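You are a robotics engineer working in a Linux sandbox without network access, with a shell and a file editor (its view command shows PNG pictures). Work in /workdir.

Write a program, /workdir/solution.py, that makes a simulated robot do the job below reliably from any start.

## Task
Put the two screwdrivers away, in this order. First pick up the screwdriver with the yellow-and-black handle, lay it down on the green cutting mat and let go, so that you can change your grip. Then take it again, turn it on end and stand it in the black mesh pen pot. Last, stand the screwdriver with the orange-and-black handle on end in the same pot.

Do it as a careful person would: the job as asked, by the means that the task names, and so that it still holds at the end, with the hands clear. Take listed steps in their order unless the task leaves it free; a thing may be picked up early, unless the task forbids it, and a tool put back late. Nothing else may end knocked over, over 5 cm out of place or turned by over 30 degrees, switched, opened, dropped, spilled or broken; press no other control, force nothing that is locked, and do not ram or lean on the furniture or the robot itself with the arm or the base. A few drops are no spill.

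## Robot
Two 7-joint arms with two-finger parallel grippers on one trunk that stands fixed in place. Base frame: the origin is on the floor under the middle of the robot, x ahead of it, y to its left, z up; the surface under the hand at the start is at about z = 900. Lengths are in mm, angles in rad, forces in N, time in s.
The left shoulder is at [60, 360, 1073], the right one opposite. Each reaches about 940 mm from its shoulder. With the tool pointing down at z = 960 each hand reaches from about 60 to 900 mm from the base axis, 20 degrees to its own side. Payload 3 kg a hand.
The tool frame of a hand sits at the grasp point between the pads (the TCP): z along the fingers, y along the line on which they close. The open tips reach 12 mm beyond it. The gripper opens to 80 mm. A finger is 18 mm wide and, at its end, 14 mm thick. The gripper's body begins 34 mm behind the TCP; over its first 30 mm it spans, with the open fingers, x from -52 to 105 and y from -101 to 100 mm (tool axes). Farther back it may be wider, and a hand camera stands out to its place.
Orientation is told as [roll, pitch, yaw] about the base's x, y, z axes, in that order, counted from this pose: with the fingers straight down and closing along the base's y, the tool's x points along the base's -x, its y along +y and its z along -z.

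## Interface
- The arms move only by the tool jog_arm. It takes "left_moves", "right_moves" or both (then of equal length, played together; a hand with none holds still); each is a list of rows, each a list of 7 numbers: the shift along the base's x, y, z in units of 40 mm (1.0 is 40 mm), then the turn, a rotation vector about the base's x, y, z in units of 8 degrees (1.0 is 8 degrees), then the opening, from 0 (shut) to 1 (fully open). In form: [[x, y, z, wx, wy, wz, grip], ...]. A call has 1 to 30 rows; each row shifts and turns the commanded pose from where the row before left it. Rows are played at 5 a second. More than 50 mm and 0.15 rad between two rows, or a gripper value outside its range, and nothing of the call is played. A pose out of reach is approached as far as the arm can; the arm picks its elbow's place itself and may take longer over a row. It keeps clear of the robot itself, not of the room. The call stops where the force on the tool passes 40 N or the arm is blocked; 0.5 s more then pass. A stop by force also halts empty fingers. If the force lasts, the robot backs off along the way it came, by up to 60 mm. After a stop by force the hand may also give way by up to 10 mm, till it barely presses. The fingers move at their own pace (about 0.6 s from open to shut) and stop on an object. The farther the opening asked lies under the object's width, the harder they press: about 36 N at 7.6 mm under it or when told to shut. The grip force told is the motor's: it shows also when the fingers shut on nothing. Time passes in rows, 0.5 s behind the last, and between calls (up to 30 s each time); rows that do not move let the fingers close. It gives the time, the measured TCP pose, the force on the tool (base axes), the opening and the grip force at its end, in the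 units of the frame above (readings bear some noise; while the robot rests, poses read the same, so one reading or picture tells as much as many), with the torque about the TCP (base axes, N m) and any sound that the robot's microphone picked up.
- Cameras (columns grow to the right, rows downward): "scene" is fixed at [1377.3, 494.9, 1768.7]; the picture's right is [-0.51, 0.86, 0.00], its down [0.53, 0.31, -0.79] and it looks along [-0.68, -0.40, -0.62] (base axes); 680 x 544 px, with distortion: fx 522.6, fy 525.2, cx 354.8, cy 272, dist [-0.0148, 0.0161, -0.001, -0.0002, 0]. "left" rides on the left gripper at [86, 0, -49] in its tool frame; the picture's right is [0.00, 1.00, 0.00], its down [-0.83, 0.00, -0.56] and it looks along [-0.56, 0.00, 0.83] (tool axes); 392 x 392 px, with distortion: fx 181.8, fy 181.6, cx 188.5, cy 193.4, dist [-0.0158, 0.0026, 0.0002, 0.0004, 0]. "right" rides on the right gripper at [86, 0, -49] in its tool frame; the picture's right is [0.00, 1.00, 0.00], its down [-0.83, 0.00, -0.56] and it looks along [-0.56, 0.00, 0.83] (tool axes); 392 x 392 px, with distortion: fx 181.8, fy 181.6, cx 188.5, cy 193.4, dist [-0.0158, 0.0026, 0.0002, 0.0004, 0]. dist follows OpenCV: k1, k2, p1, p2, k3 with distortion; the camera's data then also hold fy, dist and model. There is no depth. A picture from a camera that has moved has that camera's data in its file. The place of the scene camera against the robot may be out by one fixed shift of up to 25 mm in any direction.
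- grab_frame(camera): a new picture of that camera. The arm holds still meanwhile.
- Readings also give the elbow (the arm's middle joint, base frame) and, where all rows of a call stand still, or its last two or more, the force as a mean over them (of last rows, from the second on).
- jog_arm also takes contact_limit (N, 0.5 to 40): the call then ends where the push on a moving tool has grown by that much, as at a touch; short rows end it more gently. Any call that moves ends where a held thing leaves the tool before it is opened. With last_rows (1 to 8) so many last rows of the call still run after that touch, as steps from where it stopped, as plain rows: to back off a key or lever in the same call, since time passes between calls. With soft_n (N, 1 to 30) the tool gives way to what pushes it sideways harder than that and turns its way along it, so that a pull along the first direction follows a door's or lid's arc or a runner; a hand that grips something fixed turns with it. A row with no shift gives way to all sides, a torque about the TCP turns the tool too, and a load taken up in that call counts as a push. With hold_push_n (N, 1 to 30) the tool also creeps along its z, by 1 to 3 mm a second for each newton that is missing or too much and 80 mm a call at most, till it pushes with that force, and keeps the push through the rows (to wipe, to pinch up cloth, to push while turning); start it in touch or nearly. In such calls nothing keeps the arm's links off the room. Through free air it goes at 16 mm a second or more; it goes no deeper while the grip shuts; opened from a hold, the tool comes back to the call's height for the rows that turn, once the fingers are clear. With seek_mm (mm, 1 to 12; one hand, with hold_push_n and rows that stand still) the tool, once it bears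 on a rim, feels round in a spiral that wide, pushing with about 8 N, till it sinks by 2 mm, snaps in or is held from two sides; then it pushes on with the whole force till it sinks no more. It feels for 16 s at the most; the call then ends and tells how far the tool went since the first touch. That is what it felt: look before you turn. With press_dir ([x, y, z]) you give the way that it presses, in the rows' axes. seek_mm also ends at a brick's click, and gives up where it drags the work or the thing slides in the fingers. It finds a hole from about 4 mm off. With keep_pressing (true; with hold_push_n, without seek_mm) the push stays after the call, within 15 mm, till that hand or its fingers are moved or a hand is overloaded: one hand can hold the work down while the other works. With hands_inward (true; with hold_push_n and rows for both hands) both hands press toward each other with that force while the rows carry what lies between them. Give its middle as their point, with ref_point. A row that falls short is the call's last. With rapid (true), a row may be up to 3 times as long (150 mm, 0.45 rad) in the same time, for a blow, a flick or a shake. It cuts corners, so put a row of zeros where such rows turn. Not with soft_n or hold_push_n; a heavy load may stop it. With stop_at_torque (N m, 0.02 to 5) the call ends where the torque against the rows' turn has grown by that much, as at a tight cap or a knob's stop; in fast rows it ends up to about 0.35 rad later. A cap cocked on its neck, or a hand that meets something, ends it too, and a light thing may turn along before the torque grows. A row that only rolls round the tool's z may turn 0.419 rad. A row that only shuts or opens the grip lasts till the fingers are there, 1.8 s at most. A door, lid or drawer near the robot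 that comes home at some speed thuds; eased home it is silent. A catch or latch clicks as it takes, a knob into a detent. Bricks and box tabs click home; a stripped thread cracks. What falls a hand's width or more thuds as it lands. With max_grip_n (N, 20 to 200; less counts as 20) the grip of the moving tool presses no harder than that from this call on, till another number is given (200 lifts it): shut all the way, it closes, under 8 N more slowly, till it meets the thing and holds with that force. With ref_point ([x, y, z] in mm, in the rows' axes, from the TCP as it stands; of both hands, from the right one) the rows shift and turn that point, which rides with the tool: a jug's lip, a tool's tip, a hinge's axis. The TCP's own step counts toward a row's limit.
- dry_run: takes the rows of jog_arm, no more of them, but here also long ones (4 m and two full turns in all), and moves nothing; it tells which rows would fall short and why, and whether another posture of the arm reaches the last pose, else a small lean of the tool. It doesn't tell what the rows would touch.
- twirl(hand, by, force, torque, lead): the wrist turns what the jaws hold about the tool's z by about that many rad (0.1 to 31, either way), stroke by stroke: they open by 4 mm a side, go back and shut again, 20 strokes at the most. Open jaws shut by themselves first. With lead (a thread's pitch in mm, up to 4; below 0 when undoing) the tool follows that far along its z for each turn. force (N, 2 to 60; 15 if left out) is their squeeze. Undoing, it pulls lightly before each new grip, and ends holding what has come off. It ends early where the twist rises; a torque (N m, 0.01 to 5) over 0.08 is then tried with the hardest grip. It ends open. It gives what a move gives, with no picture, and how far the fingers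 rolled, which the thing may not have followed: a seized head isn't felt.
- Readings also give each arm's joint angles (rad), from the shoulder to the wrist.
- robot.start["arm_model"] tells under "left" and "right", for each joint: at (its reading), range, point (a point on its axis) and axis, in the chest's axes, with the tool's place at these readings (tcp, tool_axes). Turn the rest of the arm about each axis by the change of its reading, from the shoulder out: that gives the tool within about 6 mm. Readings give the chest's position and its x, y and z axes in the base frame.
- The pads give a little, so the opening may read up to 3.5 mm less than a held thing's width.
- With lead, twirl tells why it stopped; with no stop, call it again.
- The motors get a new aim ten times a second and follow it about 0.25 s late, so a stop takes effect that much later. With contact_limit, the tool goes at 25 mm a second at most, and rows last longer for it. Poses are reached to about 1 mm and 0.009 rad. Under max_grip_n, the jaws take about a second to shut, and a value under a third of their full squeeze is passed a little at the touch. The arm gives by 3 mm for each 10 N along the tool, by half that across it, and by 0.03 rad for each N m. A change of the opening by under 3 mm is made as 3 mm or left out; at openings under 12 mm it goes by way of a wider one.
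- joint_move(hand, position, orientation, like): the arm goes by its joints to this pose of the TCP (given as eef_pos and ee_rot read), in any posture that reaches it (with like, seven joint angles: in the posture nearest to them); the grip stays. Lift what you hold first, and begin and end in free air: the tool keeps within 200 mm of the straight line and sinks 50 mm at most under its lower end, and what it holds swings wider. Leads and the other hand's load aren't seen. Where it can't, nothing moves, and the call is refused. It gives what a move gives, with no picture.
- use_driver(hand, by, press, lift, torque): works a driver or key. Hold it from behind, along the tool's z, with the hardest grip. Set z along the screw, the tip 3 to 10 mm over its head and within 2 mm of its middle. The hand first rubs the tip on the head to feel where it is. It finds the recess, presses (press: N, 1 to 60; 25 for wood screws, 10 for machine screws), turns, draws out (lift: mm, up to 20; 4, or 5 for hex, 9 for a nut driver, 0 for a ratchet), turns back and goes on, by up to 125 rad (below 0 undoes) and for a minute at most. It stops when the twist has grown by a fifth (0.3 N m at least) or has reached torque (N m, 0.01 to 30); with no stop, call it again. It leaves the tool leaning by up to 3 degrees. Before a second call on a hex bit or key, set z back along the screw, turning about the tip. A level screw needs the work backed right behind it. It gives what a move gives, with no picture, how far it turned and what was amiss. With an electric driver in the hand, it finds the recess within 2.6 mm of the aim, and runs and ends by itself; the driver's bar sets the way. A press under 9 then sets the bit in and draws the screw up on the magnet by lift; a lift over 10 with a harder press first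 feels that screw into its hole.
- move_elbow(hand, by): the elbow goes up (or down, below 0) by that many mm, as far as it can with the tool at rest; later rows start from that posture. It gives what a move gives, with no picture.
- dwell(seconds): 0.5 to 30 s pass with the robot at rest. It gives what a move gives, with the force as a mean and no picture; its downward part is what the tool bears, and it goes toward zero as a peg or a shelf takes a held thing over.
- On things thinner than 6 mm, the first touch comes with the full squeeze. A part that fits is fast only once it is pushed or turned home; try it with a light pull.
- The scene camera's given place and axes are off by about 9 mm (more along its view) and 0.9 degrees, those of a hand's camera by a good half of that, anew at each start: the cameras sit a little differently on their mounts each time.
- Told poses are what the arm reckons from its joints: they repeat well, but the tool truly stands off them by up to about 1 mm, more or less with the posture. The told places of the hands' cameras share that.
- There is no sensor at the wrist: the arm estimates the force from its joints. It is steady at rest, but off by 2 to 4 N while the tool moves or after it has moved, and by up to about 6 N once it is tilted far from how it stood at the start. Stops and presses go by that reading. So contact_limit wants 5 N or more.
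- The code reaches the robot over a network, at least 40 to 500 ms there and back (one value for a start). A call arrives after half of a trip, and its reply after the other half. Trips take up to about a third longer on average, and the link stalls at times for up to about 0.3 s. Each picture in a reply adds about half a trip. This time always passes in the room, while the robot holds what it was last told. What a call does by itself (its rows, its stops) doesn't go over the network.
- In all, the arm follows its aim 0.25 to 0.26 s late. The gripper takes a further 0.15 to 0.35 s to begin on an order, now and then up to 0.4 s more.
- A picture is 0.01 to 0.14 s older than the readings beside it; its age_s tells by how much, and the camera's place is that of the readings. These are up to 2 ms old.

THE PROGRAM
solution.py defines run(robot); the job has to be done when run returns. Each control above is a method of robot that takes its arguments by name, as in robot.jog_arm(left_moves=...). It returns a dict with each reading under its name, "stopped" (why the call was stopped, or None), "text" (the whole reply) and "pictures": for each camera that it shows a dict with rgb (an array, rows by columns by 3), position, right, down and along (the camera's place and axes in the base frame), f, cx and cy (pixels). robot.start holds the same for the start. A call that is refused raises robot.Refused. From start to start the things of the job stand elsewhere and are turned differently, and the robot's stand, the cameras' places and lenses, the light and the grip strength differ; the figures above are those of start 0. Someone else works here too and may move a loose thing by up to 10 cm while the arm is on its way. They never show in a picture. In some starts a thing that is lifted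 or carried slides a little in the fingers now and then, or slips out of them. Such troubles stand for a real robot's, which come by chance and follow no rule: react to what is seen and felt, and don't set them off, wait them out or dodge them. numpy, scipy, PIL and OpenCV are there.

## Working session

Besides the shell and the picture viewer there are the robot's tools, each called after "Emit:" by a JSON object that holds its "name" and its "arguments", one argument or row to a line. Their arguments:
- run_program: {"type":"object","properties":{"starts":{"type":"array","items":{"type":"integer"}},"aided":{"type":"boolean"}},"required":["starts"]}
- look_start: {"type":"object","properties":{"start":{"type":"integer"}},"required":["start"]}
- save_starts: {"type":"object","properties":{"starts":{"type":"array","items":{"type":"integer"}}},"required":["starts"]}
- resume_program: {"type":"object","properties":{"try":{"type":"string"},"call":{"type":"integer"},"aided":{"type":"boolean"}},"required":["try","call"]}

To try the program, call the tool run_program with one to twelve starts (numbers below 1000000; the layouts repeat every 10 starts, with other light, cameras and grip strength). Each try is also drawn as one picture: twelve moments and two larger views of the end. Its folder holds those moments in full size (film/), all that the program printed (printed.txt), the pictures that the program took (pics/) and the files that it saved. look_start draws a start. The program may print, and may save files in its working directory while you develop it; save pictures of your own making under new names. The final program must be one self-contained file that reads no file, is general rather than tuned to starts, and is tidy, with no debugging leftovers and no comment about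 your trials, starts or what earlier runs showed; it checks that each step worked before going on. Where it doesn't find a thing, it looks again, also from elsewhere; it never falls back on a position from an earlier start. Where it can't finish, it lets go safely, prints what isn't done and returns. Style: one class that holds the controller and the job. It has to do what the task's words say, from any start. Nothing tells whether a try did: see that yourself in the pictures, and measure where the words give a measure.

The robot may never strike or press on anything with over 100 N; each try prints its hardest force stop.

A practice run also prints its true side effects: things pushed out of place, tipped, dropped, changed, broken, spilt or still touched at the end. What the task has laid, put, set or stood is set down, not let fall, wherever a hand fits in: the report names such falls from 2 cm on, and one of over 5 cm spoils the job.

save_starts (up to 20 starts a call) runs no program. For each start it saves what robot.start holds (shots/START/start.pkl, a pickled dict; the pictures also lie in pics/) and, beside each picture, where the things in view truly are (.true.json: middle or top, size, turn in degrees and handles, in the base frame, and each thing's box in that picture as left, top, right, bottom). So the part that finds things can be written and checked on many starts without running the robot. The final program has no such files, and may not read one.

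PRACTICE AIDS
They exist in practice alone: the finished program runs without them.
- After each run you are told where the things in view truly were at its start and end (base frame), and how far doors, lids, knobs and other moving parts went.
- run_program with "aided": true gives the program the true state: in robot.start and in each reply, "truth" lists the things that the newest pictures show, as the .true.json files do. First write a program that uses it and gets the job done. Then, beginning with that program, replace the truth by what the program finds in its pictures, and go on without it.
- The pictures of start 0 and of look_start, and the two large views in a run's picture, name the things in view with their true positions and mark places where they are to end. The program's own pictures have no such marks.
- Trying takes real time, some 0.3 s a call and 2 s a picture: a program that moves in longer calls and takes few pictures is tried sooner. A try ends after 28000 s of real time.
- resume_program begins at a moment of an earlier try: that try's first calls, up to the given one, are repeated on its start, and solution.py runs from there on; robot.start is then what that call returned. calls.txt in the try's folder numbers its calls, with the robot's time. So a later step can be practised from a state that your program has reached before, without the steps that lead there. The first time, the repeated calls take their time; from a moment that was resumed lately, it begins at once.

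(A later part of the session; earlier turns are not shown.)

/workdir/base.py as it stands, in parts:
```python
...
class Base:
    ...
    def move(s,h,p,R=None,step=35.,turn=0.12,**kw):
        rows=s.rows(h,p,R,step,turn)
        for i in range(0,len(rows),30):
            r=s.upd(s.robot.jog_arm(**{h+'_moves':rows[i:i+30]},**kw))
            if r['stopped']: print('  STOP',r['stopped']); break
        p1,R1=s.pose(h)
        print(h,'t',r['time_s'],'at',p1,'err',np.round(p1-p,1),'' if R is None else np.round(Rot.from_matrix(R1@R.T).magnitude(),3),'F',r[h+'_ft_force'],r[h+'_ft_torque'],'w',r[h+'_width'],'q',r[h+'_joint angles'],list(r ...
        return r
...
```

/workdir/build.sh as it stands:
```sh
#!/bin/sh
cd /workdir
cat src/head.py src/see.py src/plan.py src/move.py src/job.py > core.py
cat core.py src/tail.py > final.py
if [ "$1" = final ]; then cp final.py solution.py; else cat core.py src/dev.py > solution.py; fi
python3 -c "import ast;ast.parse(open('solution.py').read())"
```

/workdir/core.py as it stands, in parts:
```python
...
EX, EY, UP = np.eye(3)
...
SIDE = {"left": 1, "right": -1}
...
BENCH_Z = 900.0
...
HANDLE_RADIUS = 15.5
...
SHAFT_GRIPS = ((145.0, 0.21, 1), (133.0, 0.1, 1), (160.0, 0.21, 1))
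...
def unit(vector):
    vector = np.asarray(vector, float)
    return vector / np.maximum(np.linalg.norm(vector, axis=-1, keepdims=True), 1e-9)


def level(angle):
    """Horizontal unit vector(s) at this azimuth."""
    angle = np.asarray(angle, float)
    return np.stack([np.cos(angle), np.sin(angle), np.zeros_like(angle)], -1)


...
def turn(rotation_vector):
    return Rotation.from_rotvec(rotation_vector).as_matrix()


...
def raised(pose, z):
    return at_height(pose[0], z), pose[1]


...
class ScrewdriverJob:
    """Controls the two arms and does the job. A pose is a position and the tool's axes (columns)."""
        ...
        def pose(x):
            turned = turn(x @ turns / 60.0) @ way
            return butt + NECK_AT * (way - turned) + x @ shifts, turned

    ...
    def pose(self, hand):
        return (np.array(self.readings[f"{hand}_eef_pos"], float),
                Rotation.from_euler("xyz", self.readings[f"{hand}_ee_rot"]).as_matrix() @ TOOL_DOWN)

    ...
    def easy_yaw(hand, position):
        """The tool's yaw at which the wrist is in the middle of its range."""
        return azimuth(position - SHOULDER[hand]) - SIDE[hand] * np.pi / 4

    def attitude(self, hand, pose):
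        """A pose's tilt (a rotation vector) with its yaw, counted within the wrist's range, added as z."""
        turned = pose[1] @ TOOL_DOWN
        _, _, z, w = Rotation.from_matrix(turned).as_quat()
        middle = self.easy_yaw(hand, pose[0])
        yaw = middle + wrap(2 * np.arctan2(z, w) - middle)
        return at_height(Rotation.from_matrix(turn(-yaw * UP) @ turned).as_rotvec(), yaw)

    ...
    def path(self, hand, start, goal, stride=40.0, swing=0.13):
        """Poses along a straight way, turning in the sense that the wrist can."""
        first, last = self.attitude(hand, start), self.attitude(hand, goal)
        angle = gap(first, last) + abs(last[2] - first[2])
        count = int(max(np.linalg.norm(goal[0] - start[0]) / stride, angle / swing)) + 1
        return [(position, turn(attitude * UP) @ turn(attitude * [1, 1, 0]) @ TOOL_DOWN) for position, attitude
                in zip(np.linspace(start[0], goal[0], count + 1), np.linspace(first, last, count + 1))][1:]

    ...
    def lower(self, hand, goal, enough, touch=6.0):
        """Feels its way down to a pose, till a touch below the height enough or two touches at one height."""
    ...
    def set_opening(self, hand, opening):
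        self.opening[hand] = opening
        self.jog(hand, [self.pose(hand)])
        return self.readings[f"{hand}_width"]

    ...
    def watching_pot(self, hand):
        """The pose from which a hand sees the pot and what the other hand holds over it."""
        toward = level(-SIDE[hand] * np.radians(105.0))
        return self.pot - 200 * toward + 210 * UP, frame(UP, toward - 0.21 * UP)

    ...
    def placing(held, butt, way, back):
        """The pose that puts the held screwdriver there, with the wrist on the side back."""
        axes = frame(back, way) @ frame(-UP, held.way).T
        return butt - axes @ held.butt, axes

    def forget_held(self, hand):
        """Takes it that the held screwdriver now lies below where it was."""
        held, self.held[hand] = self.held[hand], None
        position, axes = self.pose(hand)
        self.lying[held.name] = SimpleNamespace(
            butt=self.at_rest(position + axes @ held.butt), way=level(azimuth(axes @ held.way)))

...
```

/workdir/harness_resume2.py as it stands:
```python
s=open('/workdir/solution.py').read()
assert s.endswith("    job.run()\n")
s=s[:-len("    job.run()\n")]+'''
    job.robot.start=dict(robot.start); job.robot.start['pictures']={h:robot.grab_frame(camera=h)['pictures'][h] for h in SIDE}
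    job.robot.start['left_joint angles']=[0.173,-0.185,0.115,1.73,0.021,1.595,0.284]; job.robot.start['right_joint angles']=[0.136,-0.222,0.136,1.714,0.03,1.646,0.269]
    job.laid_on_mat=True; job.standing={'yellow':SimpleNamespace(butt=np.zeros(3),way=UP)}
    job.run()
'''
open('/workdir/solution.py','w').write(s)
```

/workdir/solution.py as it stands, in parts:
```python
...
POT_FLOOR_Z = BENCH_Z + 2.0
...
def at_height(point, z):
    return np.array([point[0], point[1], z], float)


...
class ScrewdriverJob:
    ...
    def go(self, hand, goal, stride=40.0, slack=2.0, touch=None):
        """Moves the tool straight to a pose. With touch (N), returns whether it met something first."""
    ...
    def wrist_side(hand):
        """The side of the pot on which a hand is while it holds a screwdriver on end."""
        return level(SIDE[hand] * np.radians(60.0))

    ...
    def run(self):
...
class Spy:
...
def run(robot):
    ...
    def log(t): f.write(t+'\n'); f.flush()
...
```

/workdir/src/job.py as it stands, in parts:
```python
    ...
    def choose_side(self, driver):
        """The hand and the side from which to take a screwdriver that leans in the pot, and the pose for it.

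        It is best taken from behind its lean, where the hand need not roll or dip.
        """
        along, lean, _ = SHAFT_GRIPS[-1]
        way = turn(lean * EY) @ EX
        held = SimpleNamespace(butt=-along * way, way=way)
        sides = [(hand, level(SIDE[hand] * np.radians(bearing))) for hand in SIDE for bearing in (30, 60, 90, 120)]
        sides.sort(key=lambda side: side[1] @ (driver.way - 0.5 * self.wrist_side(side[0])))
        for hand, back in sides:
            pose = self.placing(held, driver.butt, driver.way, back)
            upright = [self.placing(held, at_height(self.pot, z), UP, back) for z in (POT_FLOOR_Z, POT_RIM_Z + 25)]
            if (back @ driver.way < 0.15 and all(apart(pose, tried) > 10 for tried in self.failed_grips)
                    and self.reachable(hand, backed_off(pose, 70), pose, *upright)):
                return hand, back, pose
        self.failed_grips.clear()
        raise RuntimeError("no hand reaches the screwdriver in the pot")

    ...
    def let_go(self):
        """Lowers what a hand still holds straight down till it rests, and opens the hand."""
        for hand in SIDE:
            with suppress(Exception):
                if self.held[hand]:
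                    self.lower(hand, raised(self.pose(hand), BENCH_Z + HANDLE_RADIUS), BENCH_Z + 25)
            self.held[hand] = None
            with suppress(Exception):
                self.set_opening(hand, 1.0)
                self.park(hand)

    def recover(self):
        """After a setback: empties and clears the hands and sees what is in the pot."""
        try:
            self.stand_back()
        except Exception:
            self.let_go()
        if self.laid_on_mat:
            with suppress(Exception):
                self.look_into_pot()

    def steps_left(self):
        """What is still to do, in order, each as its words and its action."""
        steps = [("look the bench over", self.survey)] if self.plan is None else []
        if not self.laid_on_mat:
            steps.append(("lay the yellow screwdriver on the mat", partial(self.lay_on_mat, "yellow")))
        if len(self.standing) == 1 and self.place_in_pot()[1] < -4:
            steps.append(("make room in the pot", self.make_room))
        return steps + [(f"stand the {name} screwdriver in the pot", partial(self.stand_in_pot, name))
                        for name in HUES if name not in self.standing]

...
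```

```bash
cd /workdir && grep -v "^    fit\|^see_pot\|^see_lying\|^see_standing" runs/023_start9454/log.txt | awk '/^survey/{f=1} f' | sed 's/ g [0-9.]* F/ F/' | cut -c1-200 | head -62
```

```text
survey() -> None [3.0s]
place_in_pot() -> ([17.5, 0.0, 0.0],-14.00) [0.0s]
place_in_pot() -> ([17.5, 0.0, 0.0],-14.00) [0.0s]
place_in_pot() -> ([17.5, 0.0, 0.0],-14.00) [0.0s]
PIC v09 left call 37 yellow centre [381.0, -130.0, 999.0] orange butt [358.6, -441.2, 915.0] way [0.42, 0.91, 0.0] pot [355.0, -115.0, 949.0] tilt 0
  jog 38 right n21  t 354.7 at [408.6, -310.7, 1175.1] w 80.0 F [-1.0, -1.0, 0.9] q [0.26, -0.34, -0.62, 2.39, 0.91, 1.86, 0.93]  
  jog 39 right n2  t 355.8 at [407.3, -308.8, 1110.7] w 80.0 F [-0.3, -0.6, 1.2] q [0.27, -0.24, -0.64, 2.46, 0.9, 1.81, 0.77]  
PIC v10 right call 40 yellow centre [381.0, -130.0, 999.0] orange butt [358.6, -441.2, 915.0] way [0.42, 0.91, 0.0] pot [355.0, -115.0, 949.0] tilt 0
choose_side() -> (left,[-0.5, 0.87, 0.0],([404.8, -135.4, 1045.7],arr)) [0.0s]
  jog 42 left n30  t 363.1 at [396.8, -24.1, 1092.1] w 35.5 F [2.1, -0.1, -0.1] q [-0.08, 0.94, 1.68, 2.02, -1.56, 2.34, -0.45]  
  jog 43 left n16  t 367.0 at [386.9, -80.2, 1084.1] w 35.5 F [1.3, 3.5, 0.7] q [-0.81, 1.42, 1.72, 2.46, -1.9, 0.66, -2.08]  
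  jog 44 left n7  t 369.1 at [405.5, -135.1, 1045.0] w 35.5 F [0.3, 3.0, 1.7] q [-0.61, 1.44, 1.61, 2.3, -2.04, 0.65, -2.02]  
  jog 45 left n1  t 370.4 at [405.1, -135.1, 1044.9] w 5.0 F [0.5, 3.8, 2.3] q [-0.61, 1.44, 1.61, 2.3, -2.05, 0.65, -2.01]  
  jog 46 left n8  t 372.6 at [355.1, -114.9, 1077.0] w 5.0 F [2.9, 3.2, -2.5] q [-0.7, 1.42, 1.66, 2.53, -2.76, 0.78, -1.68]  
  jog 47 left n14  t 376.2 at [354.7, -115.1, 1181.8] w 5.0 F [2.6, 4.3, -3.2] q [-0.71, 1.33, 1.89, 2.48, -2.45, 0.78, -1.78]  
PIC v11 right call 48 yellow centre [356.0, -120.0, 1130.0] orange butt [358.6, -441.2, 915.0] way [0.42, 0.91, 0.0] pot [356.0, -115.0, 949.0] tilt 0
place_in_pot() -> ([-8.5, 14.7, -0.0],inf) [0.0s]
see_held(left) -> {butt=[354.0, -115.0, 1022.6] way=[0.03, -0.04, 1.0] match=0.86 black=0.90} [0.0s]
  jog 49 left n30  t 381.6 at [352.8, -102.5, 1182.0] w 5.0 F [1.9, -0.5, -4.8] q [1.04, 1.16, 0.94, 0.47, -1.96, 3.0, -1.15]  
  jog 50 left n21  t 382.5 at [352.5, -102.1, 1182.1] w 5.0 F [2.9, -0.2, -3.3] q [1.06, 1.17, 0.91, 0.43, -2.0, 2.99, -1.2]  
  jog 51 left n21  t 383.4 at [352.4, -102.2, 1182.1] w 5.0 F [3.2, -0.5, -3.5] q [1.06, 1.17, 0.91, 0.43, -2.0, 2.99, -1.2]  
  jog 52 left n21  t 384.3 at [352.4, -102.2, 1182.1] w 5.0 F [3.3, -0.5, -3.4] q [1.06, 1.17, 0.91, 0.43, -2.0, 2.99, -1.2]  
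  jog 53 left n21  t 385.2 at [352.4, -102.2, 1182.1] w 5.0 F [3.2, -0.5, -3.4] q [1.06, 1.17, 0.91, 0.43, -2.0, 2.99, -1.2]  
line_up RAISED RuntimeError('the left arm cannot reach [ 349.  -92. 1182.]')
make_room RAISED RuntimeError('the left arm cannot reach [ 349.  -92. 1182.]')
  jog 54 right n21  t 386.1 at [407.7, -310.5, 1111.6] w 80.0 F [-0.9, -1.1, 0.5] q [0.26, -0.24, -0.64, 2.45, 0.89, 1.81, 0.77]  
  jog 55 right n21  t 387.1 at [407.5, -310.4, 1111.7] w 80.0 F [-1.1, -1.3, 0.9] q [0.26, -0.24, -0.64, 2.45, 0.89, 1.81, 0.77]  
  jog 56 right n21  t 388.0 at [407.5, -310.4, 1111.6] w 80.0 F [-1.1, -1.4, 0.8] q [0.26, -0.24, -0.64, 2.45, 0.89, 1.81, 0.77]  
  jog 57 right n21  t 388.8 at [407.5, -310.4, 1111.7] w 80.0 F [-1.0, -1.4, 0.8] q [0.26, -0.24, -0.64, 2.45, 0.89, 1.81, 0.77]  
  jog 58 right n21  t 389.7 at [407.5, -310.4, 1111.6] w 80.0 F [-1.2, -1.3, 0.8] q [0.26, -0.24, -0.64, 2.45, 0.89, 1.81, 0.77]  
stand_back RAISED RuntimeError('the right arm cannot reach [ 380. -500. 1250.]')
  jog 59 left n30 6.0 t 391.0 at [352.4, -102.6, 1174.2] w 5.1 F [1.8, -0.6, -4.1] q [1.03, 1.16, 0.95, 0.47, -1.92, 3.0, -1.1]  
  jog 60 left n30 6.0 t 391.9 at [352.4, -102.7, 1174.1] w 5.1 F [1.7, -0.6, -4.0] q [1.03, 1.16, 0.95, 0.47, -1.92, 3.0, -1.1]  
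  jog 61 left n30 6.0 t 392.8 at [352.4, -102.7, 1174.1] w 5.1 F [1.7, -0.5, -4.0] q [1.03, 1.16, 0.95, 0.47, -1.92, 3.0, -1.1]  
  jog 62 left n30 6.0 t 393.7 at [352.4, -102.7, 1174.1] w 5.1 F [1.7, -0.6, -4.1] q [1.03, 1.16, 0.95, 0.47, -1.92, 3.0, -1.1]  
  jog 63 left n30 6.0 t 394.6 at [352.4, -102.7, 1174.1] w 5.1 F [1.7, -0.5, -4.1] q [1.03, 1.16, 0.95, 0.47, -1.92, 3.0, -1.1]  
  jog 64 left n1  t 396.0 at [352.4, -102.7, 1174.1] w 79.5 F [1.8, -0.6, -3.2] q [1.03, 1.16, 0.95, 0.47, -1.92, 3.0, -1.1]  
  jog 65 left n23  t 396.9 at [352.4, -102.7, 1174.1] w 79.5 F [1.7, -0.6, -3.3] q [1.03, 1.16, 0.95, 0.47, -1.92, 3.0, -1.1]  
  jog 66 left n23  t 397.8 at [352.4, -102.7, 1174.1] w 79.5 F [1.7, -0.6, -3.2] q [1.03, 1.16, 0.95, 0.47, -1.92, 3.0, -1.1]  
  jog 67 left n23  t 398.7 at [352.4, -102.7, 1174.1] w 79.5 F [1.7, -0.6, -3.3] q [1.03, 1.16, 0.95, 0.47, -1.92, 3.0, -1.1]  
  jog 68 left n23  t 399.5 at [352.4, -102.7, 1174.1] w 79.5 F [1.6, -0.6, -3.3] q [1.03, 1.16, 0.95, 0.47, -1.92, 3.0, -1.1]  
  jog 69 left n23  t 400.5 at [352.4, -102.7, 1174.1] w 79.5 F [1.8, -0.5, -3.3] q [1.03, 1.16, 0.95, 0.47, -1.92, 3.0, -1.1]  
  jog 70 right n1  t 401.4 at [407.5, -310.4, 1111.7] w 80.0 F [-1.0, -1.4, 0.9] q [0.26, -0.24, -0.64, 2.45, 0.89, 1.81, 0.77]  
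  jog 71 right n21  t 402.3 at [407.5, -310.4, 1111.7] w 80.0 F [-1.1, -1.4, 0.8] q [0.26, -0.24, -0.64, 2.45, 0.89, 1.81, 0.77]  
  jog 72 right n21  t 403.1 at [407.5, -310.4, 1111.6] w 80.0 F [-1.1, -1.3, 0.9] q [0.26, -0.24, -0.64, 2.45, 0.89, 1.81, 0.77]  
  jog 73 right n21  t 404.0 at [407.5, -310.4, 1111.7] w 80.0 F [-1.0, -1.3, 0.9] q [0.26, -0.24, -0.64, 2.45, 0.89, 1.81, 0.77]  
  jog 74 right n21  t 404.9 at [407.5, -310.4, 1111.7] w 80.0 F [-1.1, -1.5, 0.9] q [0.26, -0.24, -0.64, 2.45, 0.89, 1.81, 0.77]  
  jog 75 right n21  t 405.8 at [407.5, -310.4, 1111.7] w 80.0 F [-1.0, -1.3, 0.9] q [0.26, -0.24, -0.64, 2.45, 0.89, 1.81, 0.77]  
  jog 76 right n21  t 406.7 at [407.5, -310.4, 1111.7] w 80.0 F [-1.0, -1.4, 0.9] q [0.26, -0.24, -0.64, 2.45, 0.89, 1.81, 0.77]  
  jog 77 right n21  t 407.5 at [407.5, -310.4, 1111.7] w 80.0 F [-1.0, -1.3, 0.8] q [0.26, -0.24, -0.64, 2.45, 0.89, 1.81, 0.77]  
  jog 78 right n21  t 408.4 at [407.5, -310.4, 1111.7] w 80.0 F [-1.0, -1.3, 0.8] q [0.26, -0.24, -0.64, 2.45, 0.89, 1.81, 0.77]  
  jog 79 right n21  t 409.3 at [407.5, -310.4, 1111.7] w 80.0 F [-1.0, -1.5, 0.9] q [0.26, -0.24, -0.64, 2.45, 0.89, 1.81, 0.77]  
  jog 80 right n21  t 410.2 at [407.5, -310.4, 1111.7] w 80.0 F [-1.1, -1.5, 0.8] q [0.26, -0.24, -0.64, 2.45, 0.89, 1.81, 0.77]  
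look_into_pot RAISED RuntimeError('the right arm cannot reach [ 380. -500. 1250.]')
recover() -> None [0.2s]
  jog 81 right n21  t 411.1 at [407.5, -310.4, 1111.7] w 80.0 F [-1.0, -1.4, 0.8] q [0.26, -0.24, -0.64, 2.45, 0.89, 1.81, 0.77]  
  jog 82 right n21  t 412.0 at [407.5, -310.4, 1111.7] w 80.0 F [-1.1, -1.4, 0.9] q [0.26, -0.24, -0.64, 2.45, 0.89, 1.81, 0.77]  
  jog 83 right n21  t 412.9 at [407.5, -310.4, 1111.7] w 80.0 F [-1.2, -1.5, 0.8] q [0.26, -0.24, -0.64, 2.45, 0.89, 1.81, 0.77]  
  jog 84 right n21  t 413.8 at [407.5, -310.4, 1111.7] w 80.0 F [-1.1, -1.4, 0.8] q [0.26, -0.24, -0.64, 2.45, 0.89, 1.81, 0.77]  
  jog 85 right n21  t 414.7 at [407.5, -310.4, 1111.7] w 80.0 F [-1.0, -1.4, 0.8] q [0.26, -0.24, -0.64, 2.45, 0.89, 1.81, 0.77]  
pick_up RAISED RuntimeError('the right arm cannot reach [ 380. -500. 1250.]')
stand_in_pot RAISED RuntimeError('the right arm cannot reach [ 380. -500. 1250.]')
```

```bash
cd /workdir && cat > dbg24.py <<'EOF'
from core import *
job=ScrewdriverJob(SimpleNamespace(start={}))
along,lean,_=SHAFT_GRIPS[-1]; way=turn(lean*EY)@EX; held=SimpleNamespace(butt=-along*way,way=way)
job.pot=np.array([355.,-115,900]); w=job.watching_pot('left')
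for b in (30,60,90,120):
    p=job.placing(held,job.pot+[-22,10,4],unit([.44,-.18,.88]),level(np.radians(b)))
    print('side',b,'yaw from',np.degrees(job.attitude('left',w)[2]).round(),'to',np.degrees(job.attitude('left',p)[2]).round(),'true turn',np.degrees(Rotation.from_matrix(p[1]@w[1].T).magnitude()).round(),'rows',len(job.path('left',w,p,15.)))
worst=0
for x in (260,355,475,560):
  for y in (-210,-115,0,93,190):
    job.pot=np.array([x,y,900.])
    for hand in SIDE:
      w=job.watching_pot(hand)
      for b in (30,60,90,120):
        back=level(SIDE[hand]*np.radians(b))
        for a in range(0,360,20):
          for l in (0,.3,.65):
            wy=unit(UP+l*level(np.radians(a)))
            if back@wy<0.15:
                p=job.placing(held,job.pot-22*level(np.radians(a)),wy,back)
                worst=max(worst,abs(job.attitude(hand,w)[2]-job.attitude(hand,p)[2]))
print('largest yaw step',np.degrees(worst).round())
EOF
python3 dbg24.py; cat > patch22.py <<'EOF'
def sub(path, old, new):
    s=open(path).read()
    assert s.count(old)==1, (path, old[:60], s.count(old))
    open(path,'w').write(s.replace(old,new))
J='src/job.py'
sub('src/move.py','''        """A pose's tilt (a rotation vector) with its yaw, counted within the wrist's range, added as z."""
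''','''        """A pose's tilt (a rotation vector) with its yaw, counted within the wrist's range, added as z.

        With the tool tipped far up, the forearm's roll carries that range a quarter turn outward.
        """
''')
sub('src/move.py','''        middle = self.easy_yaw(hand, pose[0])
''','''        middle = self.easy_yaw(hand, pose[0]) + (SIDE[hand] * np.pi / 2 if pose[1][2, 2] > -0.76 else 0.0)
''')
sub(J,'''        """Lowers what a hand still holds straight down till it rests, and opens the hand."""
        for hand in SIDE:
            with suppress(Exception):
                if self.held[hand]:
                    self.lower(hand, raised(self.pose(hand), BENCH_Z + HANDLE_RADIUS), BENCH_Z + 25)
            self.held[hand] = None
            with suppress(Exception):
                self.set_opening(hand, 1.0)
''','''        """Lowers what a hand still holds straight down and opens the hand once it rests."""
        for hand in SIDE:
            with suppress(Exception):
                if self.held[hand]:
                    self.lower(hand, raised(self.pose(hand), BENCH_Z + HANDLE_RADIUS), BENCH_Z + 25)
                    self.forget_held(hand)
                self.set_opening(hand, 1.0)
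''')
sub(J,'''        if self.laid_on_mat:
            with suppress(Exception):
''','''        if self.laid_on_mat and not any(self.held.values()):
            with suppress(Exception):
''')
sub(J,'''        if not self.laid_on_mat:
            steps.append(("lay the yellow''','''        if any(self.held.values()):
            steps.append(("put down the screwdriver that is held", self.stand_back))
        if not self.laid_on_mat:
            steps.append(("lay the yellow''')
EOF
python3 patch22.py && ./build.sh && awk 'length>120' final.py; echo AFTER; python3 dbg24.py; python3 harness_resume2.py
```

```text
side 30 yaw from 75.0 to 55.0 true turn 50.0 rows 15
side 60 yaw from 75.0 to -276.0 true turn 32.0 rows 53
side 90 yaw from 75.0 to -252.0 true turn 31.0 rows 49
side 120 yaw from 75.0 to -230.0 true turn 50.0 rows 46
largest yaw step 375.0
AFTER
side 30 yaw from 75.0 to 55.0 true turn 50.0 rows 15
side 60 yaw from 75.0 to 84.0 true turn 32.0 rows 15
side 90 yaw from 75.0 to 108.0 true turn 31.0 rows 15
side 120 yaw from 75.0 to 130.0 true turn 50.0 rows 15
largest yaw step 74.0
```

Emit:
{"name": "resume_program", "arguments": {
  "try": "022_start9454",
  "call": 175,
  "aided": true
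}}

```text
start 9454: the program ran to its end; ended at 734 s after 287 calls; force stops 0; side effects: none; picture: runs/024_start9454/film.png
truly, at the start (base frame, mm): flat screwdriver middle [433.0, 226.0, 915.0], turned 83.0 degrees; cutting mat middle [798.0, 198.0, 901.0], turned -90.0 degrees; pen pot middle [355.0, -115.0, 949.0], turned 101.0 degrees; cross screwdriver middle [403.0, -346.0, 915.0], turned 65.0 degrees; printed meter cover middle [615.0, 323.0, 928.0], turned 2.0 degrees; brass check valve middle [655.0, 250.0, 925.0], turned 96.0 degrees; programmer lid middle [599.0, -400.0, 959.0], turned to -0.0 degrees (shut 0.0, open 105.0); flash button middle [527.0, -443.0, 943.0], slid to -0.0 (shut 0.0, open 2.0); white probe lead middle [644.0, 86.0, 905.0]; board programmer middle [585.0, -400.0, 927.0], turned -90.0 degrees; flow meter middle [738.0, 216.0, 932.0], turned 62.0 degrees; brass union nut middle [675.0, 368.0, 926.0], turned to -0.0 degrees (shut 0.0, open 360.0); grey printed turbine body middle [681.0, 42.0, 921.0], turned 97.0 degrees; hand pump plunger middle [616.0, -560.0, 1022.0], slid to -0.0 (shut 0.0, open 35.0); display lens middle [578.0, -38.0, 904.0], turned 145.0 degrees; white printed meter body middle [743.0, 294.0, 921.0], turned 44.0 degrees
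truly, at the end (base frame, mm): flat screwdriver middle [341.0, -97.0, 1010.0], turned 157.0 degrees; cutting mat middle [798.0, 198.0, 901.0], turned -90.0 degrees; pen pot middle [356.0, -115.0, 949.0], turned 101.0 degrees; cross screwdriver middle [367.0, -129.0, 1005.0], turned 0.0 degrees; hand pump plunger middle [616.0, -560.0, 1022.0], slid to -0.0 (shut 0.0, open 35.0); flash button middle [527.0, -443.0, 943.0], slid to -0.0 (shut 0.0, open 2.0); programmer lid middle [599.0, -400.0, 959.0], turned to -0.0 degrees (shut 0.0, open 105.0); red vent tap middle [572.0, -642.0, 953.0], turned to 90.0 degrees (shut 0.0, open 90.0); brass port plug middle [616.0, -634.0, 960.0], turned -90.0 degrees; air proof tester middle [580.0, -600.0, 942.0], turned -90.0 degrees; board programmer middle [585.0, -400.0, 927.0], turned -90.0 degrees; printed meter cover middle [615.0, 323.0, 928.0], turned 2.0 degrees
truly, parts that move: programmer lid turns from 0 (shut) to 105 (open) degrees: -0 at the start, -0 to -0 on the way, -0 at the end; flash button slides from 0 (shut) to 2 (open) mm: -0 at the start, -0 to -0 on the way, -0 at the end; brass union nut turns from 0 (shut) to 360 (open) degrees: -0 at the start, -0 to -0 on the way, -0 at the end; hand pump plunger slides from 0 (shut) to 35 (open) mm: -0 at the start, -0 to -0 on the way, -0 at the end; red vent tap turns from 0 (shut) to 90 (open) degrees: 90 at the start, 90 to 90 on the way, 90 at the end; top stock drawer slides from 0 (shut) to 475 (open) mm: 0 at the start, 0 to 0 on the way, 0 at the end; bench scale tare button slides from 0 (shut) to 2 (open) mm: -0 at the start, -0 to -0 on the way, -0 at the end; right double base unit door turns from 0 (shut) to 108 (open) degrees: 0 at the start, 0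 to 0 on the way, 0 at the end
Setback: the orange screwdriver slipped out of the fingers.
Setback: the orange screwdriver slipped out of the fingers.
Setback: the orange screwdriver slipped out of the fingers.
Both screwdrivers stand in the pot.
```

```bash
cd /workdir && grep -v "^    fit\|^see_pot\|^see_lying\|^see_standing\|^place_in" runs/024_start9454/log.txt | awk '/^choose_side/{f=1} f{print} /^make_room/{exit}' | sed 's/ g [0-9.]* F/ F/; s/ orange butt.*pot/ pot/' | cut -c1-170; cat > harness_lean.py <<'EOF'
s=open('/workdir/solution.py').read()
assert s.endswith("    job.run()\n")
s=s[:-len("    job.run()\n")]+'''
    st={'n':0}; sk=job.sink
    def sink2(hand):
        ok=sk(hand); held=job.held[hand]
        if ok and held.name=='yellow' and st['n']<3:
            a=np.radians((job.pot[0]*7+job.pot[1]*3+120*st['n'])%360); st['n']+=1
            log(f'INJECT lean to {np.degrees(a):.0f}')
            back=job.wrist_side(hand)
            job.go(hand,job.placing(held,at_height(job.pot,POT_FLOOR_Z+4),UP,back),stride=6.0)
            job.go(hand,job.placing(held,at_height(job.pot-12*level(a),POT_FLOOR_Z+3),unit(UP+0.25*level(a)),back),stride=6.0)
        return ok
    job.sink=sink2
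    job.run()
'''
open('/workdir/solution.py','w').write(s)
EOF
./build.sh && python3 harness_lean.py
```

```text
choose_side() -> (left,[-0.5, 0.87, 0.0],([404.6, -136.4, 1045.6],arr)) [0.0s]
  jog 42 left n12  t 362.0 at [387.3, -79.6, 1084.1] w 35.5 F [0.3, 3.4, 0.7] q [0.95, -0.18, 0.05, 2.42, 1.81, 0.24, 1.56]  
  jog 43 left n8  t 364.3 at [404.8, -137.0, 1045.8] w 35.5 F [0.8, 3.7, 0.7] q [0.95, 0.05, 0.08, 2.22, 2.01, 0.22, 1.38]  
  jog 44 left n1  t 365.8 at [405.1, -136.8, 1045.7] w 5.1 F [1.2, 3.7, 0.6] q [0.95, 0.05, 0.08, 2.22, 2.01, 0.22, 1.38]  
  jog 45 left n8  t 368.8 at [356.1, -115.2, 1076.5] w 5.1 F [2.2, 2.2, 0.2] q [-0.26, -0.55, 1.28, 2.48, 2.85, 0.6, 0.74]  
  jog 46 left n14  t 372.3 at [355.1, -116.2, 1184.5] w 5.1 F [2.6, 3.6, -3.2] q [-0.0, -0.56, 1.0, 2.36, 2.57, 0.39, 0.97]  
PIC v11 right call 47 yellow centre [356.0, -120.0, 1132.0] pot [356.0, -115.0, 949.0] tilt 0
see_held(left) -> {butt=[354.1, -113.5, 1024.3] way=[0.03, -0.05, 1.0] match=0.86 black=0.90} [0.0s]
  jog 48 left n9  t 375.6 at [349.9, -92.1, 1182.0] w 5.1 F [0.0, 2.6, -2.8] q [0.04, -0.17, 0.57, 2.29, 1.57, 1.48, 1.0]  
  jog 49 left n1  t 376.5 at [349.2, -92.5, 1183.0] w 5.1 F [0.6, 3.5, -5.2] q [0.04, -0.17, 0.57, 2.29, 1.57, 1.48, 1.0]  
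PIC v12 right call 50 yellow centre [344.0, -98.0, 1129.0] pot [356.0, -115.0, 949.0] tilt 0
see_held(left) -> {butt=[347.2, -99.2, 1020.0] way=[0.01, 0.03, 1.0] match=0.87 black=0.87} [0.0s]
  jog 51 left n1  t 377.7 at [347.1, -96.4, 1186.5] w 5.1 F [0.2, 4.4, -4.1] q [0.04, -0.18, 0.58, 2.28, 1.56, 1.45, 1.01]  
  jog 52 left n1  t 378.6 at [346.8, -97.7, 1186.3] w 5.1 F [1.3, 4.0, -3.9] q [0.05, -0.17, 0.58, 2.27, 1.56, 1.46, 1.02]  
  jog 53 left n1  t 379.6 at [346.8, -96.9, 1185.9] w 5.1 F [-0.2, 2.7, -3.6] q [0.05, -0.18, 0.58, 2.28, 1.56, 1.45, 1.02]  
PIC v13 right call 54 yellow centre [343.0, -101.0, 1132.0] pot [356.0, -115.0, 949.0] tilt 0
see_held(left) -> {butt=[348.4, -99.5, 1022.9] way=[-0.01, 0.01, 1.0] match=0.88 black=0.86} [0.0s]
line_up(left) -> None [0.3s]
  jog 55 left n30 6.0 t 386.6 at [346.6, -97.0, 1064.2] w 5.1 F [0.0, 1.7, -0.3] q [0.07, 0.05, 0.6, 2.35, 1.54, 1.32, 0.75] stopped in row 29 (left hand): the force on t
PIC v14 right call 56 yellow centre [343.0, -101.0, 1010.0] pot [356.0, -115.0, 949.0] tilt 0
see_held(left) -> {butt=[348.2, -99.7, 900.7] way=[-0.01, 0.01, 1.0] match=0.84 black=0.90} [0.0s]
sink(left) -> True [0.1s]
  jog 57 left n1  t 388.0 at [346.6, -97.0, 1064.1] w 16.2 F [0.0, 1.9, -0.5] q [0.07, 0.05, 0.6, 2.35, 1.54, 1.32, 0.75]  
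  jog 58 left n1  t 389.3 at [346.6, -97.0, 1064.2] w 36.2 F [0.0, 1.9, -0.4] q [0.07, 0.05, 0.6, 2.35, 1.54, 1.32, 0.75]  
  jog 59 left n7  t 391.4 at [395.8, -11.5, 1080.6] w 36.2 F [-0.8, 1.4, -3.2] q [-0.04, 0.0, 0.47, 2.35, 1.39, 1.51, 0.77]  
  jog 60 left n1  t 393.1 at [395.7, -11.6, 1080.6] w 80.0 F [-0.8, 1.6, -3.2] q [-0.04, 0.0, 0.47, 2.35, 1.39, 1.51, 0.77]  
PIC v15 left call 61 yellow centre [344.0, -103.0, 1010.0] pot [356.0, -115.0, 949.0] tilt 0
PIC v16 right call 62 yellow centre [344.0, -103.0, 1010.0] pot [356.0, -115.0, 949.0] tilt 0
make_room() -> None [0.9s]
```

```bash
cd /workdir && sed -i 's/(driver.way - 0.5 \* self.wrist_side(side\[0\]))/(driver.way - self.wrist_side(side[0]))/' src/job.py && grep -n "sides.sort" src/job.py && ./build.sh && python3 harness_lean.py
```

```text
441:        sides.sort(key=lambda side: side[1] @ (driver.way - self.wrist_side(side[0])))
```

Emit:
{"name": "run_program", "arguments": {
  "starts": [0,2,7,9,14],
  "aided": true
}}

```text
start 0: the program ran to its end; ended at 714 s after 383 calls; force stops 0; side effects: none; picture: runs/025_start0/film.png
truly, at the start (base frame, mm): flat screwdriver middle [475.0, 257.0, 915.0], turned -100.0 degrees; cutting mat middle [848.0, 198.0, 901.0], turned -90.0 degrees; pen pot middle [391.0, -111.0, 949.0], turned 29.0 degrees; cross screwdriver middle [431.0, -395.0, 915.0], turned -82.0 degrees; printed meter cover middle [665.0, 323.0, 928.0], turned 2.0 degrees; brass check valve middle [705.0, 250.0, 925.0], turned 96.0 degrees; programmer lid middle [649.0, -400.0, 959.0], turned to -0.0 degrees (shut 0.0, open 105.0); flash button middle [577.0, -443.0, 943.0], slid to -0.0 (shut 0.0, open 2.0); white probe lead middle [694.0, 86.0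, 905.0]; brass union nut middle [725.0, 368.0, 926.0], turned to -0.0 degrees (shut 0.0, open 360.0); flow meter middle [788.0, 216.0, 932.0], turned 62.0 degrees; board programmer middle [635.0, -400.0, 927.0], turned -90.0 degrees; grey printed turbine body middle [731.0, 42.0, 921.0], turned 97.0 degrees
truly, at the end (base frame, mm): flat screwdriver middle [383.0, -102.0, 1010.0], turned 23.0 degrees; cutting mat middle [848.0, 198.0, 901.0], turned -90.0 degrees; pen pot middle [388.0, -119.0, 949.0], turned 31.0 degrees; cross screwdriver middle [398.0, -135.0, 1005.0], turned -51.0 degrees; hand pump plunger middle [666.0, -560.0, 1022.0], slid to -0.0 (shut 0.0, open 35.0); red vent tap middle [622.0, -642.0, 953.0], turned to 90.0 degrees (shut 0.0, open 90.0); programmer lid middle [649.0, -400.0, 959.0], turned to -0.0 degrees (shut 0.0, open 105.0); air proof tester middle [630.0, -600.0, 942.0], turned -90.0 degrees; brass port plug middle [666.0, -634.0, 960.0], turned -90.0 degrees; board programmer middle [635.0, -400.0, 927.0], turned -90.0 degrees
truly, parts that move: programmer lid turns from 0 (shut) to 105 (open) degrees: -0 at the start, -0 to -0 on the way, -0 at the end; flash button slides from 0 (shut) to 2 (open) mm: -0 at the start, -0 to -0 on the way, -0 at the end; brass union nut turns from 0 (shut) to 360 (open) degrees: -0 at the start, -0 to -0 on the way, -0 at the end; hand pump plunger slides from 0 (shut) to 35 (open) mm: -0 at the start, -0 to -0 on the way, -0 at the end; red vent tap turns from 0 (shut) to 90 (open) degrees: 90 at the start, 90 to 90 on the way, 90 at the end; logger rocker switch turns from -11 (shut) to 11 (open) degrees: -11 at the start, -11 to -11 on the way, -11 at the end
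Setback: the yellow screwdriver slipped out of the fingers.
Setback: the yellow screwdriver slipped out of the fingers.
Setback: the yellow screwdriver slipped out of the fingers.
Setback: the yellow screwdriver slipped out of the fingers.
Setback: the yellow screwdriver slipped out of the fingers.
Both screwdrivers stand in the pot.

start 2: the program ran to its end; ended at 344 s after 236 calls; force stops 0; side effects: none; picture: runs/025_start2/film.png
truly, at the start (base frame, mm): flat screwdriver middle [400.0, 239.0, 915.0], turned 3.0 degrees; cutting mat middle [848.0, 298.0, 901.0], turned -90.0 degrees; pen pot middle [448.0, 80.0, 949.0], turned 42.0 degrees; cross screwdriver middle [286.0, -266.0, 915.0], turned 98.0 degrees; printed meter cover middle [665.0, 423.0, 928.0], turned 2.0 degrees; brass check valve middle [705.0, 350.0, 925.0], turned 96.0 degrees; white probe lead middle [694.0, 186.0, 905.0]; brass union nut middle [725.0, 469.0, 926.0], turned to -0.0 degrees (shut 0.0, open 360.0); programmer lid middle [650.0, -300.0, 959.0], turned to -0.0 degrees (shut 0.0, open 105.0); display lens middle [628.0, 62.0, 904.0], turned 145.0 degrees; flow meter middle [788.0, 317.0, 932.0], turned 62.0 degrees; grey printed turbine body middle [731.0, 143.0, 921.0], turned 97.0 degrees; white printed meter body middle [793.0, 394.0, 921.0], turned 44.0 degrees; flash button middle [577.0, -343.0, 943.0], slid to -0.0 (shut 0.0, open 2.0); board programmer middle [635.0, -300.0, 927.0], turned -90.0 degrees; flanged brass meter body middle [777.0, 468.0, 921.0], turned 45.0 degrees
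truly, at the end (base frame, mm): flat screwdriver middle [432.0, 102.0, 1010.0], turned 141.0 degrees; cutting mat middle [848.0, 298.0, 901.0], turned -90.0 degrees; pen pot middle [449.0, 82.0, 949.0], turned 43.0 degrees; cross screwdriver middle [460.0, 68.0, 1005.0], turned 2.0 degrees; hand pump plunger middle [666.0, -460.0, 1022.0], slid to -0.0 (shut 0.0, open 35.0); red vent tap middle [622.0, -542.0, 953.0], turned to 90.0 degrees (shut 0.0, open 90.0); flash button middle [577.0, -343.0, 943.0], slid to -0.0 (shut 0.0, open 2.0); brass port plug middle [666.0, -534.0, 960.0], turned -90.0 degrees; air proof tester middle [630.0, -500.0, 942.0], turned -90.0 degrees; printed meter cover middle [665.0, 423.0, 928.0], turned 2.0 degrees; programmer lid middle [650.0, -300.0, 959.0], turned to -0.0 degrees (shut 0.0, open 105.0)
truly, parts that move: brass union nut turns from 0 (shut) to 360 (open) degrees: -0 at the start, -0 to -0 on the way, -0 at the end; programmer lid turns from 0 (shut) to 105 (open) degrees: -0 at the start, -0 to -0 on the way, -0 at the end; flash button slides from 0 (shut) to 2 (open) mm: -0 at the start, -0 to -0 on the way, -0 at the end; hand pump plunger slides from 0 (shut) to 35 (open) mm: -0 at the start, -0 to -0 on the way, -0 at the end; red vent tap turns from 0 (shut) to 90 (open) degrees: 90 at the start, 90 to 90 on the way, 90 at the end; logger rocker switch turns from -11 (shut) to 11 (open) degrees: -11 at the start, -11 to -11 on the way, -11 at the end; spacers drawer slides from 0 (shut) to 105 (open) mm: 0 at the start, 0 to 0 on the way, 0 at the end; back nuts drawer slides from 0 (shut) to 105 (open) mm: 0 at the start, 0 to 0 on the way, 0 at the end
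Setback: the orange screwdriver slipped out of the fingers.
Both screwdrivers stand in the pot.

start 7: the program ran to its end; ended at 329 s after 205 calls; force stops 0; side effects: none; picture: runs/025_start7/film.png
truly, at the start (base frame, mm): flat screwdriver middle [314.0, 171.0, 915.0], turned 58.0 degrees; cutting mat middle [848.0, 248.0, 901.0], turned -90.0 degrees; pen pot middle [424.0, -36.0, 949.0], turned -122.0 degrees; cross screwdriver middle [423.0, -399.0, 915.0], turned -168.0 degrees; programmer lid middle [649.0, -350.0, 959.0], turned to -0.0 degrees (shut 0.0, open 105.0); flash button middle [577.0, -393.0, 943.0], slid to -0.0 (shut 0.0, open 2.0); display lens middle [628.0, 12.0, 904.0], turned 145.0 degrees; board programmer middle [635.0, -350.0, 927.0], turned -90.0 degrees; hand pump plunger middle [666.0, -510.0, 1022.0], slid to -0.0 (shut 0.0, open 35.0); white probe lead middle [694.0, 136.0, 905.0]; brass check valve middle [705.0, 300.0, 925.0], turned 96.0 degrees; grey printed turbine body middle [731.0, 92.0, 921.0], turned 97.0 degrees; printed meter cover middle [665.0, 373.0, 928.0], turned 2.0 degrees
truly, at the end (base frame, mm): flat screwdriver middle [418.0, -12.0, 1010.0], turned 77.0 degrees; cutting mat middle [848.0, 248.0, 901.0], turned -90.0 degrees; pen pot middle [425.0, -34.0, 949.0], turned -122.0 degrees; cross screwdriver middle [437.0, -49.0, 1005.0], turned -63.0 degrees; hand pump plunger middle [666.0, -510.0, 1022.0], slid to -0.0 (shut 0.0, open 35.0); red vent tap middle [622.0, -592.0, 953.0], turned to 90.0 degrees (shut 0.0, open 90.0); brass port plug middle [666.0, -584.0, 960.0], turned -90.0 degrees; air proof tester middle [630.0, -550.0, 942.0], turned -90.0 degrees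; programmer lid middle [649.0, -350.0, 959.0], turned to -0.0 degrees (shut 0.0, open 105.0); board programmer middle [635.0, -350.0, 927.0], turned -90.0 degrees; printed meter cover middle [665.0, 373.0, 928.0], turned 2.0 degrees
truly, parts that move: programmer lid turns from 0 (shut) to 105 (open) degrees: -0 at the start, -0 to -0 on the way, -0 at the end; flash button slides from 0 (shut) to 2 (open) mm: -0 at the start, -0 to -0 on the way, -0 at the end; hand pump plunger slides from 0 (shut) to 35 (open) mm: -0 at the start, -0 to -0 on the way, -0 at the end; red vent tap turns from 0 (shut) to 90 (open) degrees: 90 at the start, 90 to 90 on the way, 90 at the end; brass union nut turns from 0 (shut) to 360 (open) degrees: -0 at the start, -0 to -0 on the way, -0 at the end; logger rocker switch turns from -11 (shut) to 11 (open) degrees: -11 at the start, -11 to -11 on the way, -11 at the end; green power button slides from 0 (shut) to 2 (open) mm: -0 at the start, -0 to -0 on the way, -0 at the end; back nuts drawer slides from 0 (shut) to 105 (open) mm: 0 at the start, 0 to 0 on the way, 0 at the end
Both screwdrivers stand in the pot.

start 9: the program ran to its end; ended at 770 s after 459 calls; force stops 0; side effects: none; picture: runs/025_start9/film.png
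truly, at the start (base frame, mm): flat screwdriver middle [437.0, 129.0, 915.0], turned -77.0 degrees; cutting mat middle [848.0, 198.0, 901.0], turned -90.0 degrees; pen pot middle [468.0, -93.0, 949.0], turned -87.0 degrees; cross screwdriver middle [419.0, -328.0, 915.0], turned 168.0 degrees; programmer lid middle [650.0, -400.0, 959.0], turned to -0.0 degrees (shut 0.0, open 105.0); flash button middle [577.0, -443.0, 943.0], slid to -0.0 (shut 0.0, open 2.0); board programmer middle [635.0, -400.0, 927.0], turned -90.0 degrees; hand pump plunger middle [666.0, -560.0, 1022.0], slid to -0.0 (shut 0.0, open 35.0); circuit board middle [794.0, -421.0, 905.0], turned -91.0 degrees; display lens middle [628.0, -38.0, 904.0], turned 145.0 degrees; air proof tester middle [630.0, -600.0, 942.0], turned -90.0 degrees; brass port plug middle [666.0, -634.0, 960.0], turned -90.0 degrees; four-pin plug middle [767.0, -98.0, 905.0], turned 20.0 degrees; red vent tap middle [622.0, -642.0, 953.0], turned to 90.0 degrees (shut 0.0, open 90.0); circuit board middle [795.0, -508.0, 905.0], turned -90.0 degrees; antistatic tray middle [830.0, -465.0, 906.0], turned -90.0 degrees
truly, at the end (base frame, mm): flat screwdriver middle [452.0, -79.0, 1010.0], turned -172.0 degrees; cutting mat middle [848.0, 198.0, 901.0], turned -90.0 degrees; pen pot middle [469.0, -94.0, 949.0], turned -87.0 degrees; cross screwdriver middle [472.0, -112.0, 1005.0], turned -121.0 degrees; hand pump plunger middle [666.0, -560.0, 1022.0], slid to -0.0 (shut 0.0, open 35.0); red vent tap middle [622.0, -642.0, 953.0], turned to 90.0 degrees (shut 0.0, open 90.0); programmer lid middle [650.0, -400.0, 959.0], turned to -0.0 degrees (shut 0.0, open 105.0); air proof tester middle [630.0, -600.0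, 942.0], turned -90.0 degrees; brass port plug middle [666.0, -634.0, 960.0], turned -90.0 degrees; board programmer middle [635.0, -400.0, 927.0], turned -90.0 degrees
truly, parts that move: programmer lid turns from 0 (shut) to 105 (open) degrees: -0 at the start, -0 to -0 on the way, -0 at the end; flash button slides from 0 (shut) to 2 (open) mm: -0 at the start, -0 to -0 on the way, -0 at the end; hand pump plunger slides from 0 (shut) to 35 (open) mm: -0 at the start, -0 to -0 on the way, -0 at the end; red vent tap turns from 0 (shut) to 90 (open) degrees: 90 at the start, 90 to 90 on the way, 90 at the end; brass union nut turns from 0 (shut) to 360 (open) degrees: -0 at the start, -0 to -0 on the way, -0 at the end; green power button slides from 0 (shut) to 2 (open) mm: -0 at the start, -0 to -0 on the way, -0 at the end; logger rocker switch turns from -11 (shut) to 11 (open) degrees: -11 at the start, -11 to -11 on the way, -11 at the end; ribbed union nut turns from 0 (shut) to 360 (open) degrees: 0 at the start, 0 to 0 on the way, 0 at the end
Setback: the yellow screwdriver slipped out of the fingers.
Setback: the yellow screwdriver slipped out of the fingers.
Setback: the yellow screwdriver slipped out of the fingers.
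Setback: the yellow screwdriver slipped out of the fingers.
Setback: the yellow screwdriver slipped out of the fingers.
Setback: the orange screwdriver slipped out of the fingers.
Setback: the orange screwdriver slipped out of the fingers.
Both screwdrivers stand in the pot.

start 14: the program ran to its end; ended at 510 s after 335 calls; force stops 0; side effects: none; picture: runs/025_start14/film.png
truly, at the start (base frame, mm): flat screwdriver middle [433.0, 226.0, 915.0], turned 83.0 degrees; cutting mat middle [798.0, 198.0, 901.0], turned -90.0 degrees; pen pot middle [355.0, -115.0, 949.0], turned 101.0 degrees; cross screwdriver middle [403.0, -346.0, 915.0], turned 65.0 degrees; printed meter cover middle [615.0, 323.0, 928.0], turned 2.0 degrees; brass check valve middle [655.0, 250.0, 925.0], turned 96.0 degrees; brass union nut middle [675.0, 368.0, 926.0], turned to -0.0 degrees (shut 0.0, open 360.0); flow meter middle [738.0, 216.0, 932.0], turned 62.0 degrees; programmer lid middle [599.0, -400.0, 959.0], turned to -0.0 degrees (shut 0.0, open 105.0); white printed meter body middle [743.0, 294.0, 921.0], turned 44.0 degrees; flash button middle [527.0, -443.0, 943.0], slid to -0.0 (shut 0.0, open 2.0); white probe lead middle [644.0, 86.0, 905.0]; flanged brass meter body middle [727.0, 368.0, 921.0], turned 45.0 degrees; board programmer middle [585.0, -400.0, 927.0], turned -90.0 degrees; grey printed turbine body middle [681.0, 42.0, 921.0], turned 97.0 degrees; logger rocker switch middle [750.0, 434.0, 930.0], turned to -11.0 degrees (shut -11.0, open 11.0)
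truly, at the end (base frame, mm): flat screwdriver middle [347.0, -101.0, 1010.0], turned -4.0 degrees; cutting mat middle [798.0, 198.0, 901.0], turned -90.0 degrees; pen pot middle [353.0, -115.0, 949.0], turned 100.0 degrees; cross screwdriver middle [365.0, -129.0, 1005.0], turned -47.0 degrees; hand pump plunger middle [616.0, -560.0, 1022.0], slid to -0.0 (shut 0.0, open 35.0); flash button middle [527.0, -443.0, 943.0], slid to -0.0 (shut 0.0, open 2.0); programmer lid middle [599.0, -400.0, 959.0], turned to -0.0 degrees (shut 0.0, open 105.0); red vent tap middle [572.0, -642.0, 953.0], turned to 90.0 degrees (shut 0.0, open 90.0); brass port plug middle [616.0, -634.0, 960.0], turned -90.0 degrees; air proof tester middle [580.0, -600.0, 942.0], turned -90.0 degrees; board programmer middle [585.0, -400.0, 927.0], turned -90.0 degrees; printed meter cover middle [615.0, 323.0, 928.0], turned 2.0 degrees
truly, parts that move: brass union nut turns from 0 (shut) to 360 (open) degrees: -0 at the start, -0 to -0 on the way, -0 at the end; programmer lid turns from 0 (shut) to 105 (open) degrees: -0 at the start, -0 to -0 on the way, -0 at the end; flash button slides from 0 (shut) to 2 (open) mm: -0 at the start, -0 to -0 on the way, -0 at the end; logger rocker switch turns from -11 (shut) to 11 (open) degrees: -11 at the start, -11 to -11 on the way, -11 at the end; hand pump plunger slides from 0 (shut) to 35 (open) mm: -0 at the start, -0 to -0 on the way, -0 at the end; red vent tap turns from 0 (shut) to 90 (open) degrees: 90 at the start, 90 to 90 on the way, 90 at the end; meter power button slides from 0 (shut) to 1 (open) mm: -0 at the start, -0 to -0 on the way, -0 at the end
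Setback: the yellow screwdriver slipped out of the fingers.
Setback: the yellow screwdriver slipped out of the fingers.
Setback: the orange screwdriver slipped out of the fingers.
Both screwdrivers stand in the pot.
```

```bash
cd /workdir && for s in 0 2 7 9 14; do echo "== $s: $(grep -h "^INJECT\|^choose_side\|^make_room\|^sink" runs/025_start$s/log.txt | sed 's/ \[[0-9.]*s\]//; s/,(\[.*arr))//; s/INJECT lean to/L/; s/choose_side() -> (//; s/make_room() -> None/OK/; s/RuntimeError//; s/the yellow screwdriver//; s/ out of the fingers//; s/sink(\(.\)[a-z]*) -> \(.\).*/s\1\2/' | tr '\n' ' ')"; done
```

```text
== 0: slT L 187 right,[0.5, -0.87, 0.0] srT L 315 OK left,[0.0, 1.0, 0.0] slT L 68 OK right,[0.5, -0.87, 0.0] srT OK srT 
== 2: slT L 138 right,[0.5, -0.87, 0.0] srF srT L 266 OK left,[0.5, 0.87, 0.0] slT L 18 OK right,[0.0, -1.0, 0.0] srF srT OK srT 
== 7: slT L 346 left,[0.0, 1.0, 0.0] slT L 112 OK right,[0.5, -0.87, 0.0] srT L 246 OK left,[0.5, 0.87, 0.0] slF slT OK srT 
== 9: srT L 113 right,[0.5, -0.87, 0.0] srT L 236 OK left,[0.5, 0.87, 0.0] slT L 347 OK left,[0.0, 1.0, 0.0] slT OK srT 
== 14: slT L 342 left,[0.0, 1.0, 0.0] slT L 82 OK right,[0.5, -0.87, 0.0] srF srT L 228 OK left,[0.5, 0.87, 0.0] slT OK srT 
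```

```bash
cd /workdir && ./build.sh final && cmp solution.py final.py && cp solution.py solution_v22.py && awk 'length>120' solution.py; grep -n "truth\|pickle\|open(\|INJECT" solution.py; python3 - <<'EOF'
import ast,re
src=open('/workdir/solution.py').read(); t=ast.parse(src)
names=[n.name for n in ast.walk(t) if isinstance(n,ast.FunctionDef)]+[x.id for n in t.body if isinstance(n,ast.Assign) for x in ast.walk(n.targets[0]) if isinstance(x,ast.Name)]
print('unused:',[n for n in names if len(re.findall(r'\b'+n+r'\b',src))<2 and n!='__init__'], 'classes:',[n.name for n in t.body if isinstance(n,ast.ClassDef)])
EOF
```

```text
unused: [] classes: ['ScrewdriverJob']
```

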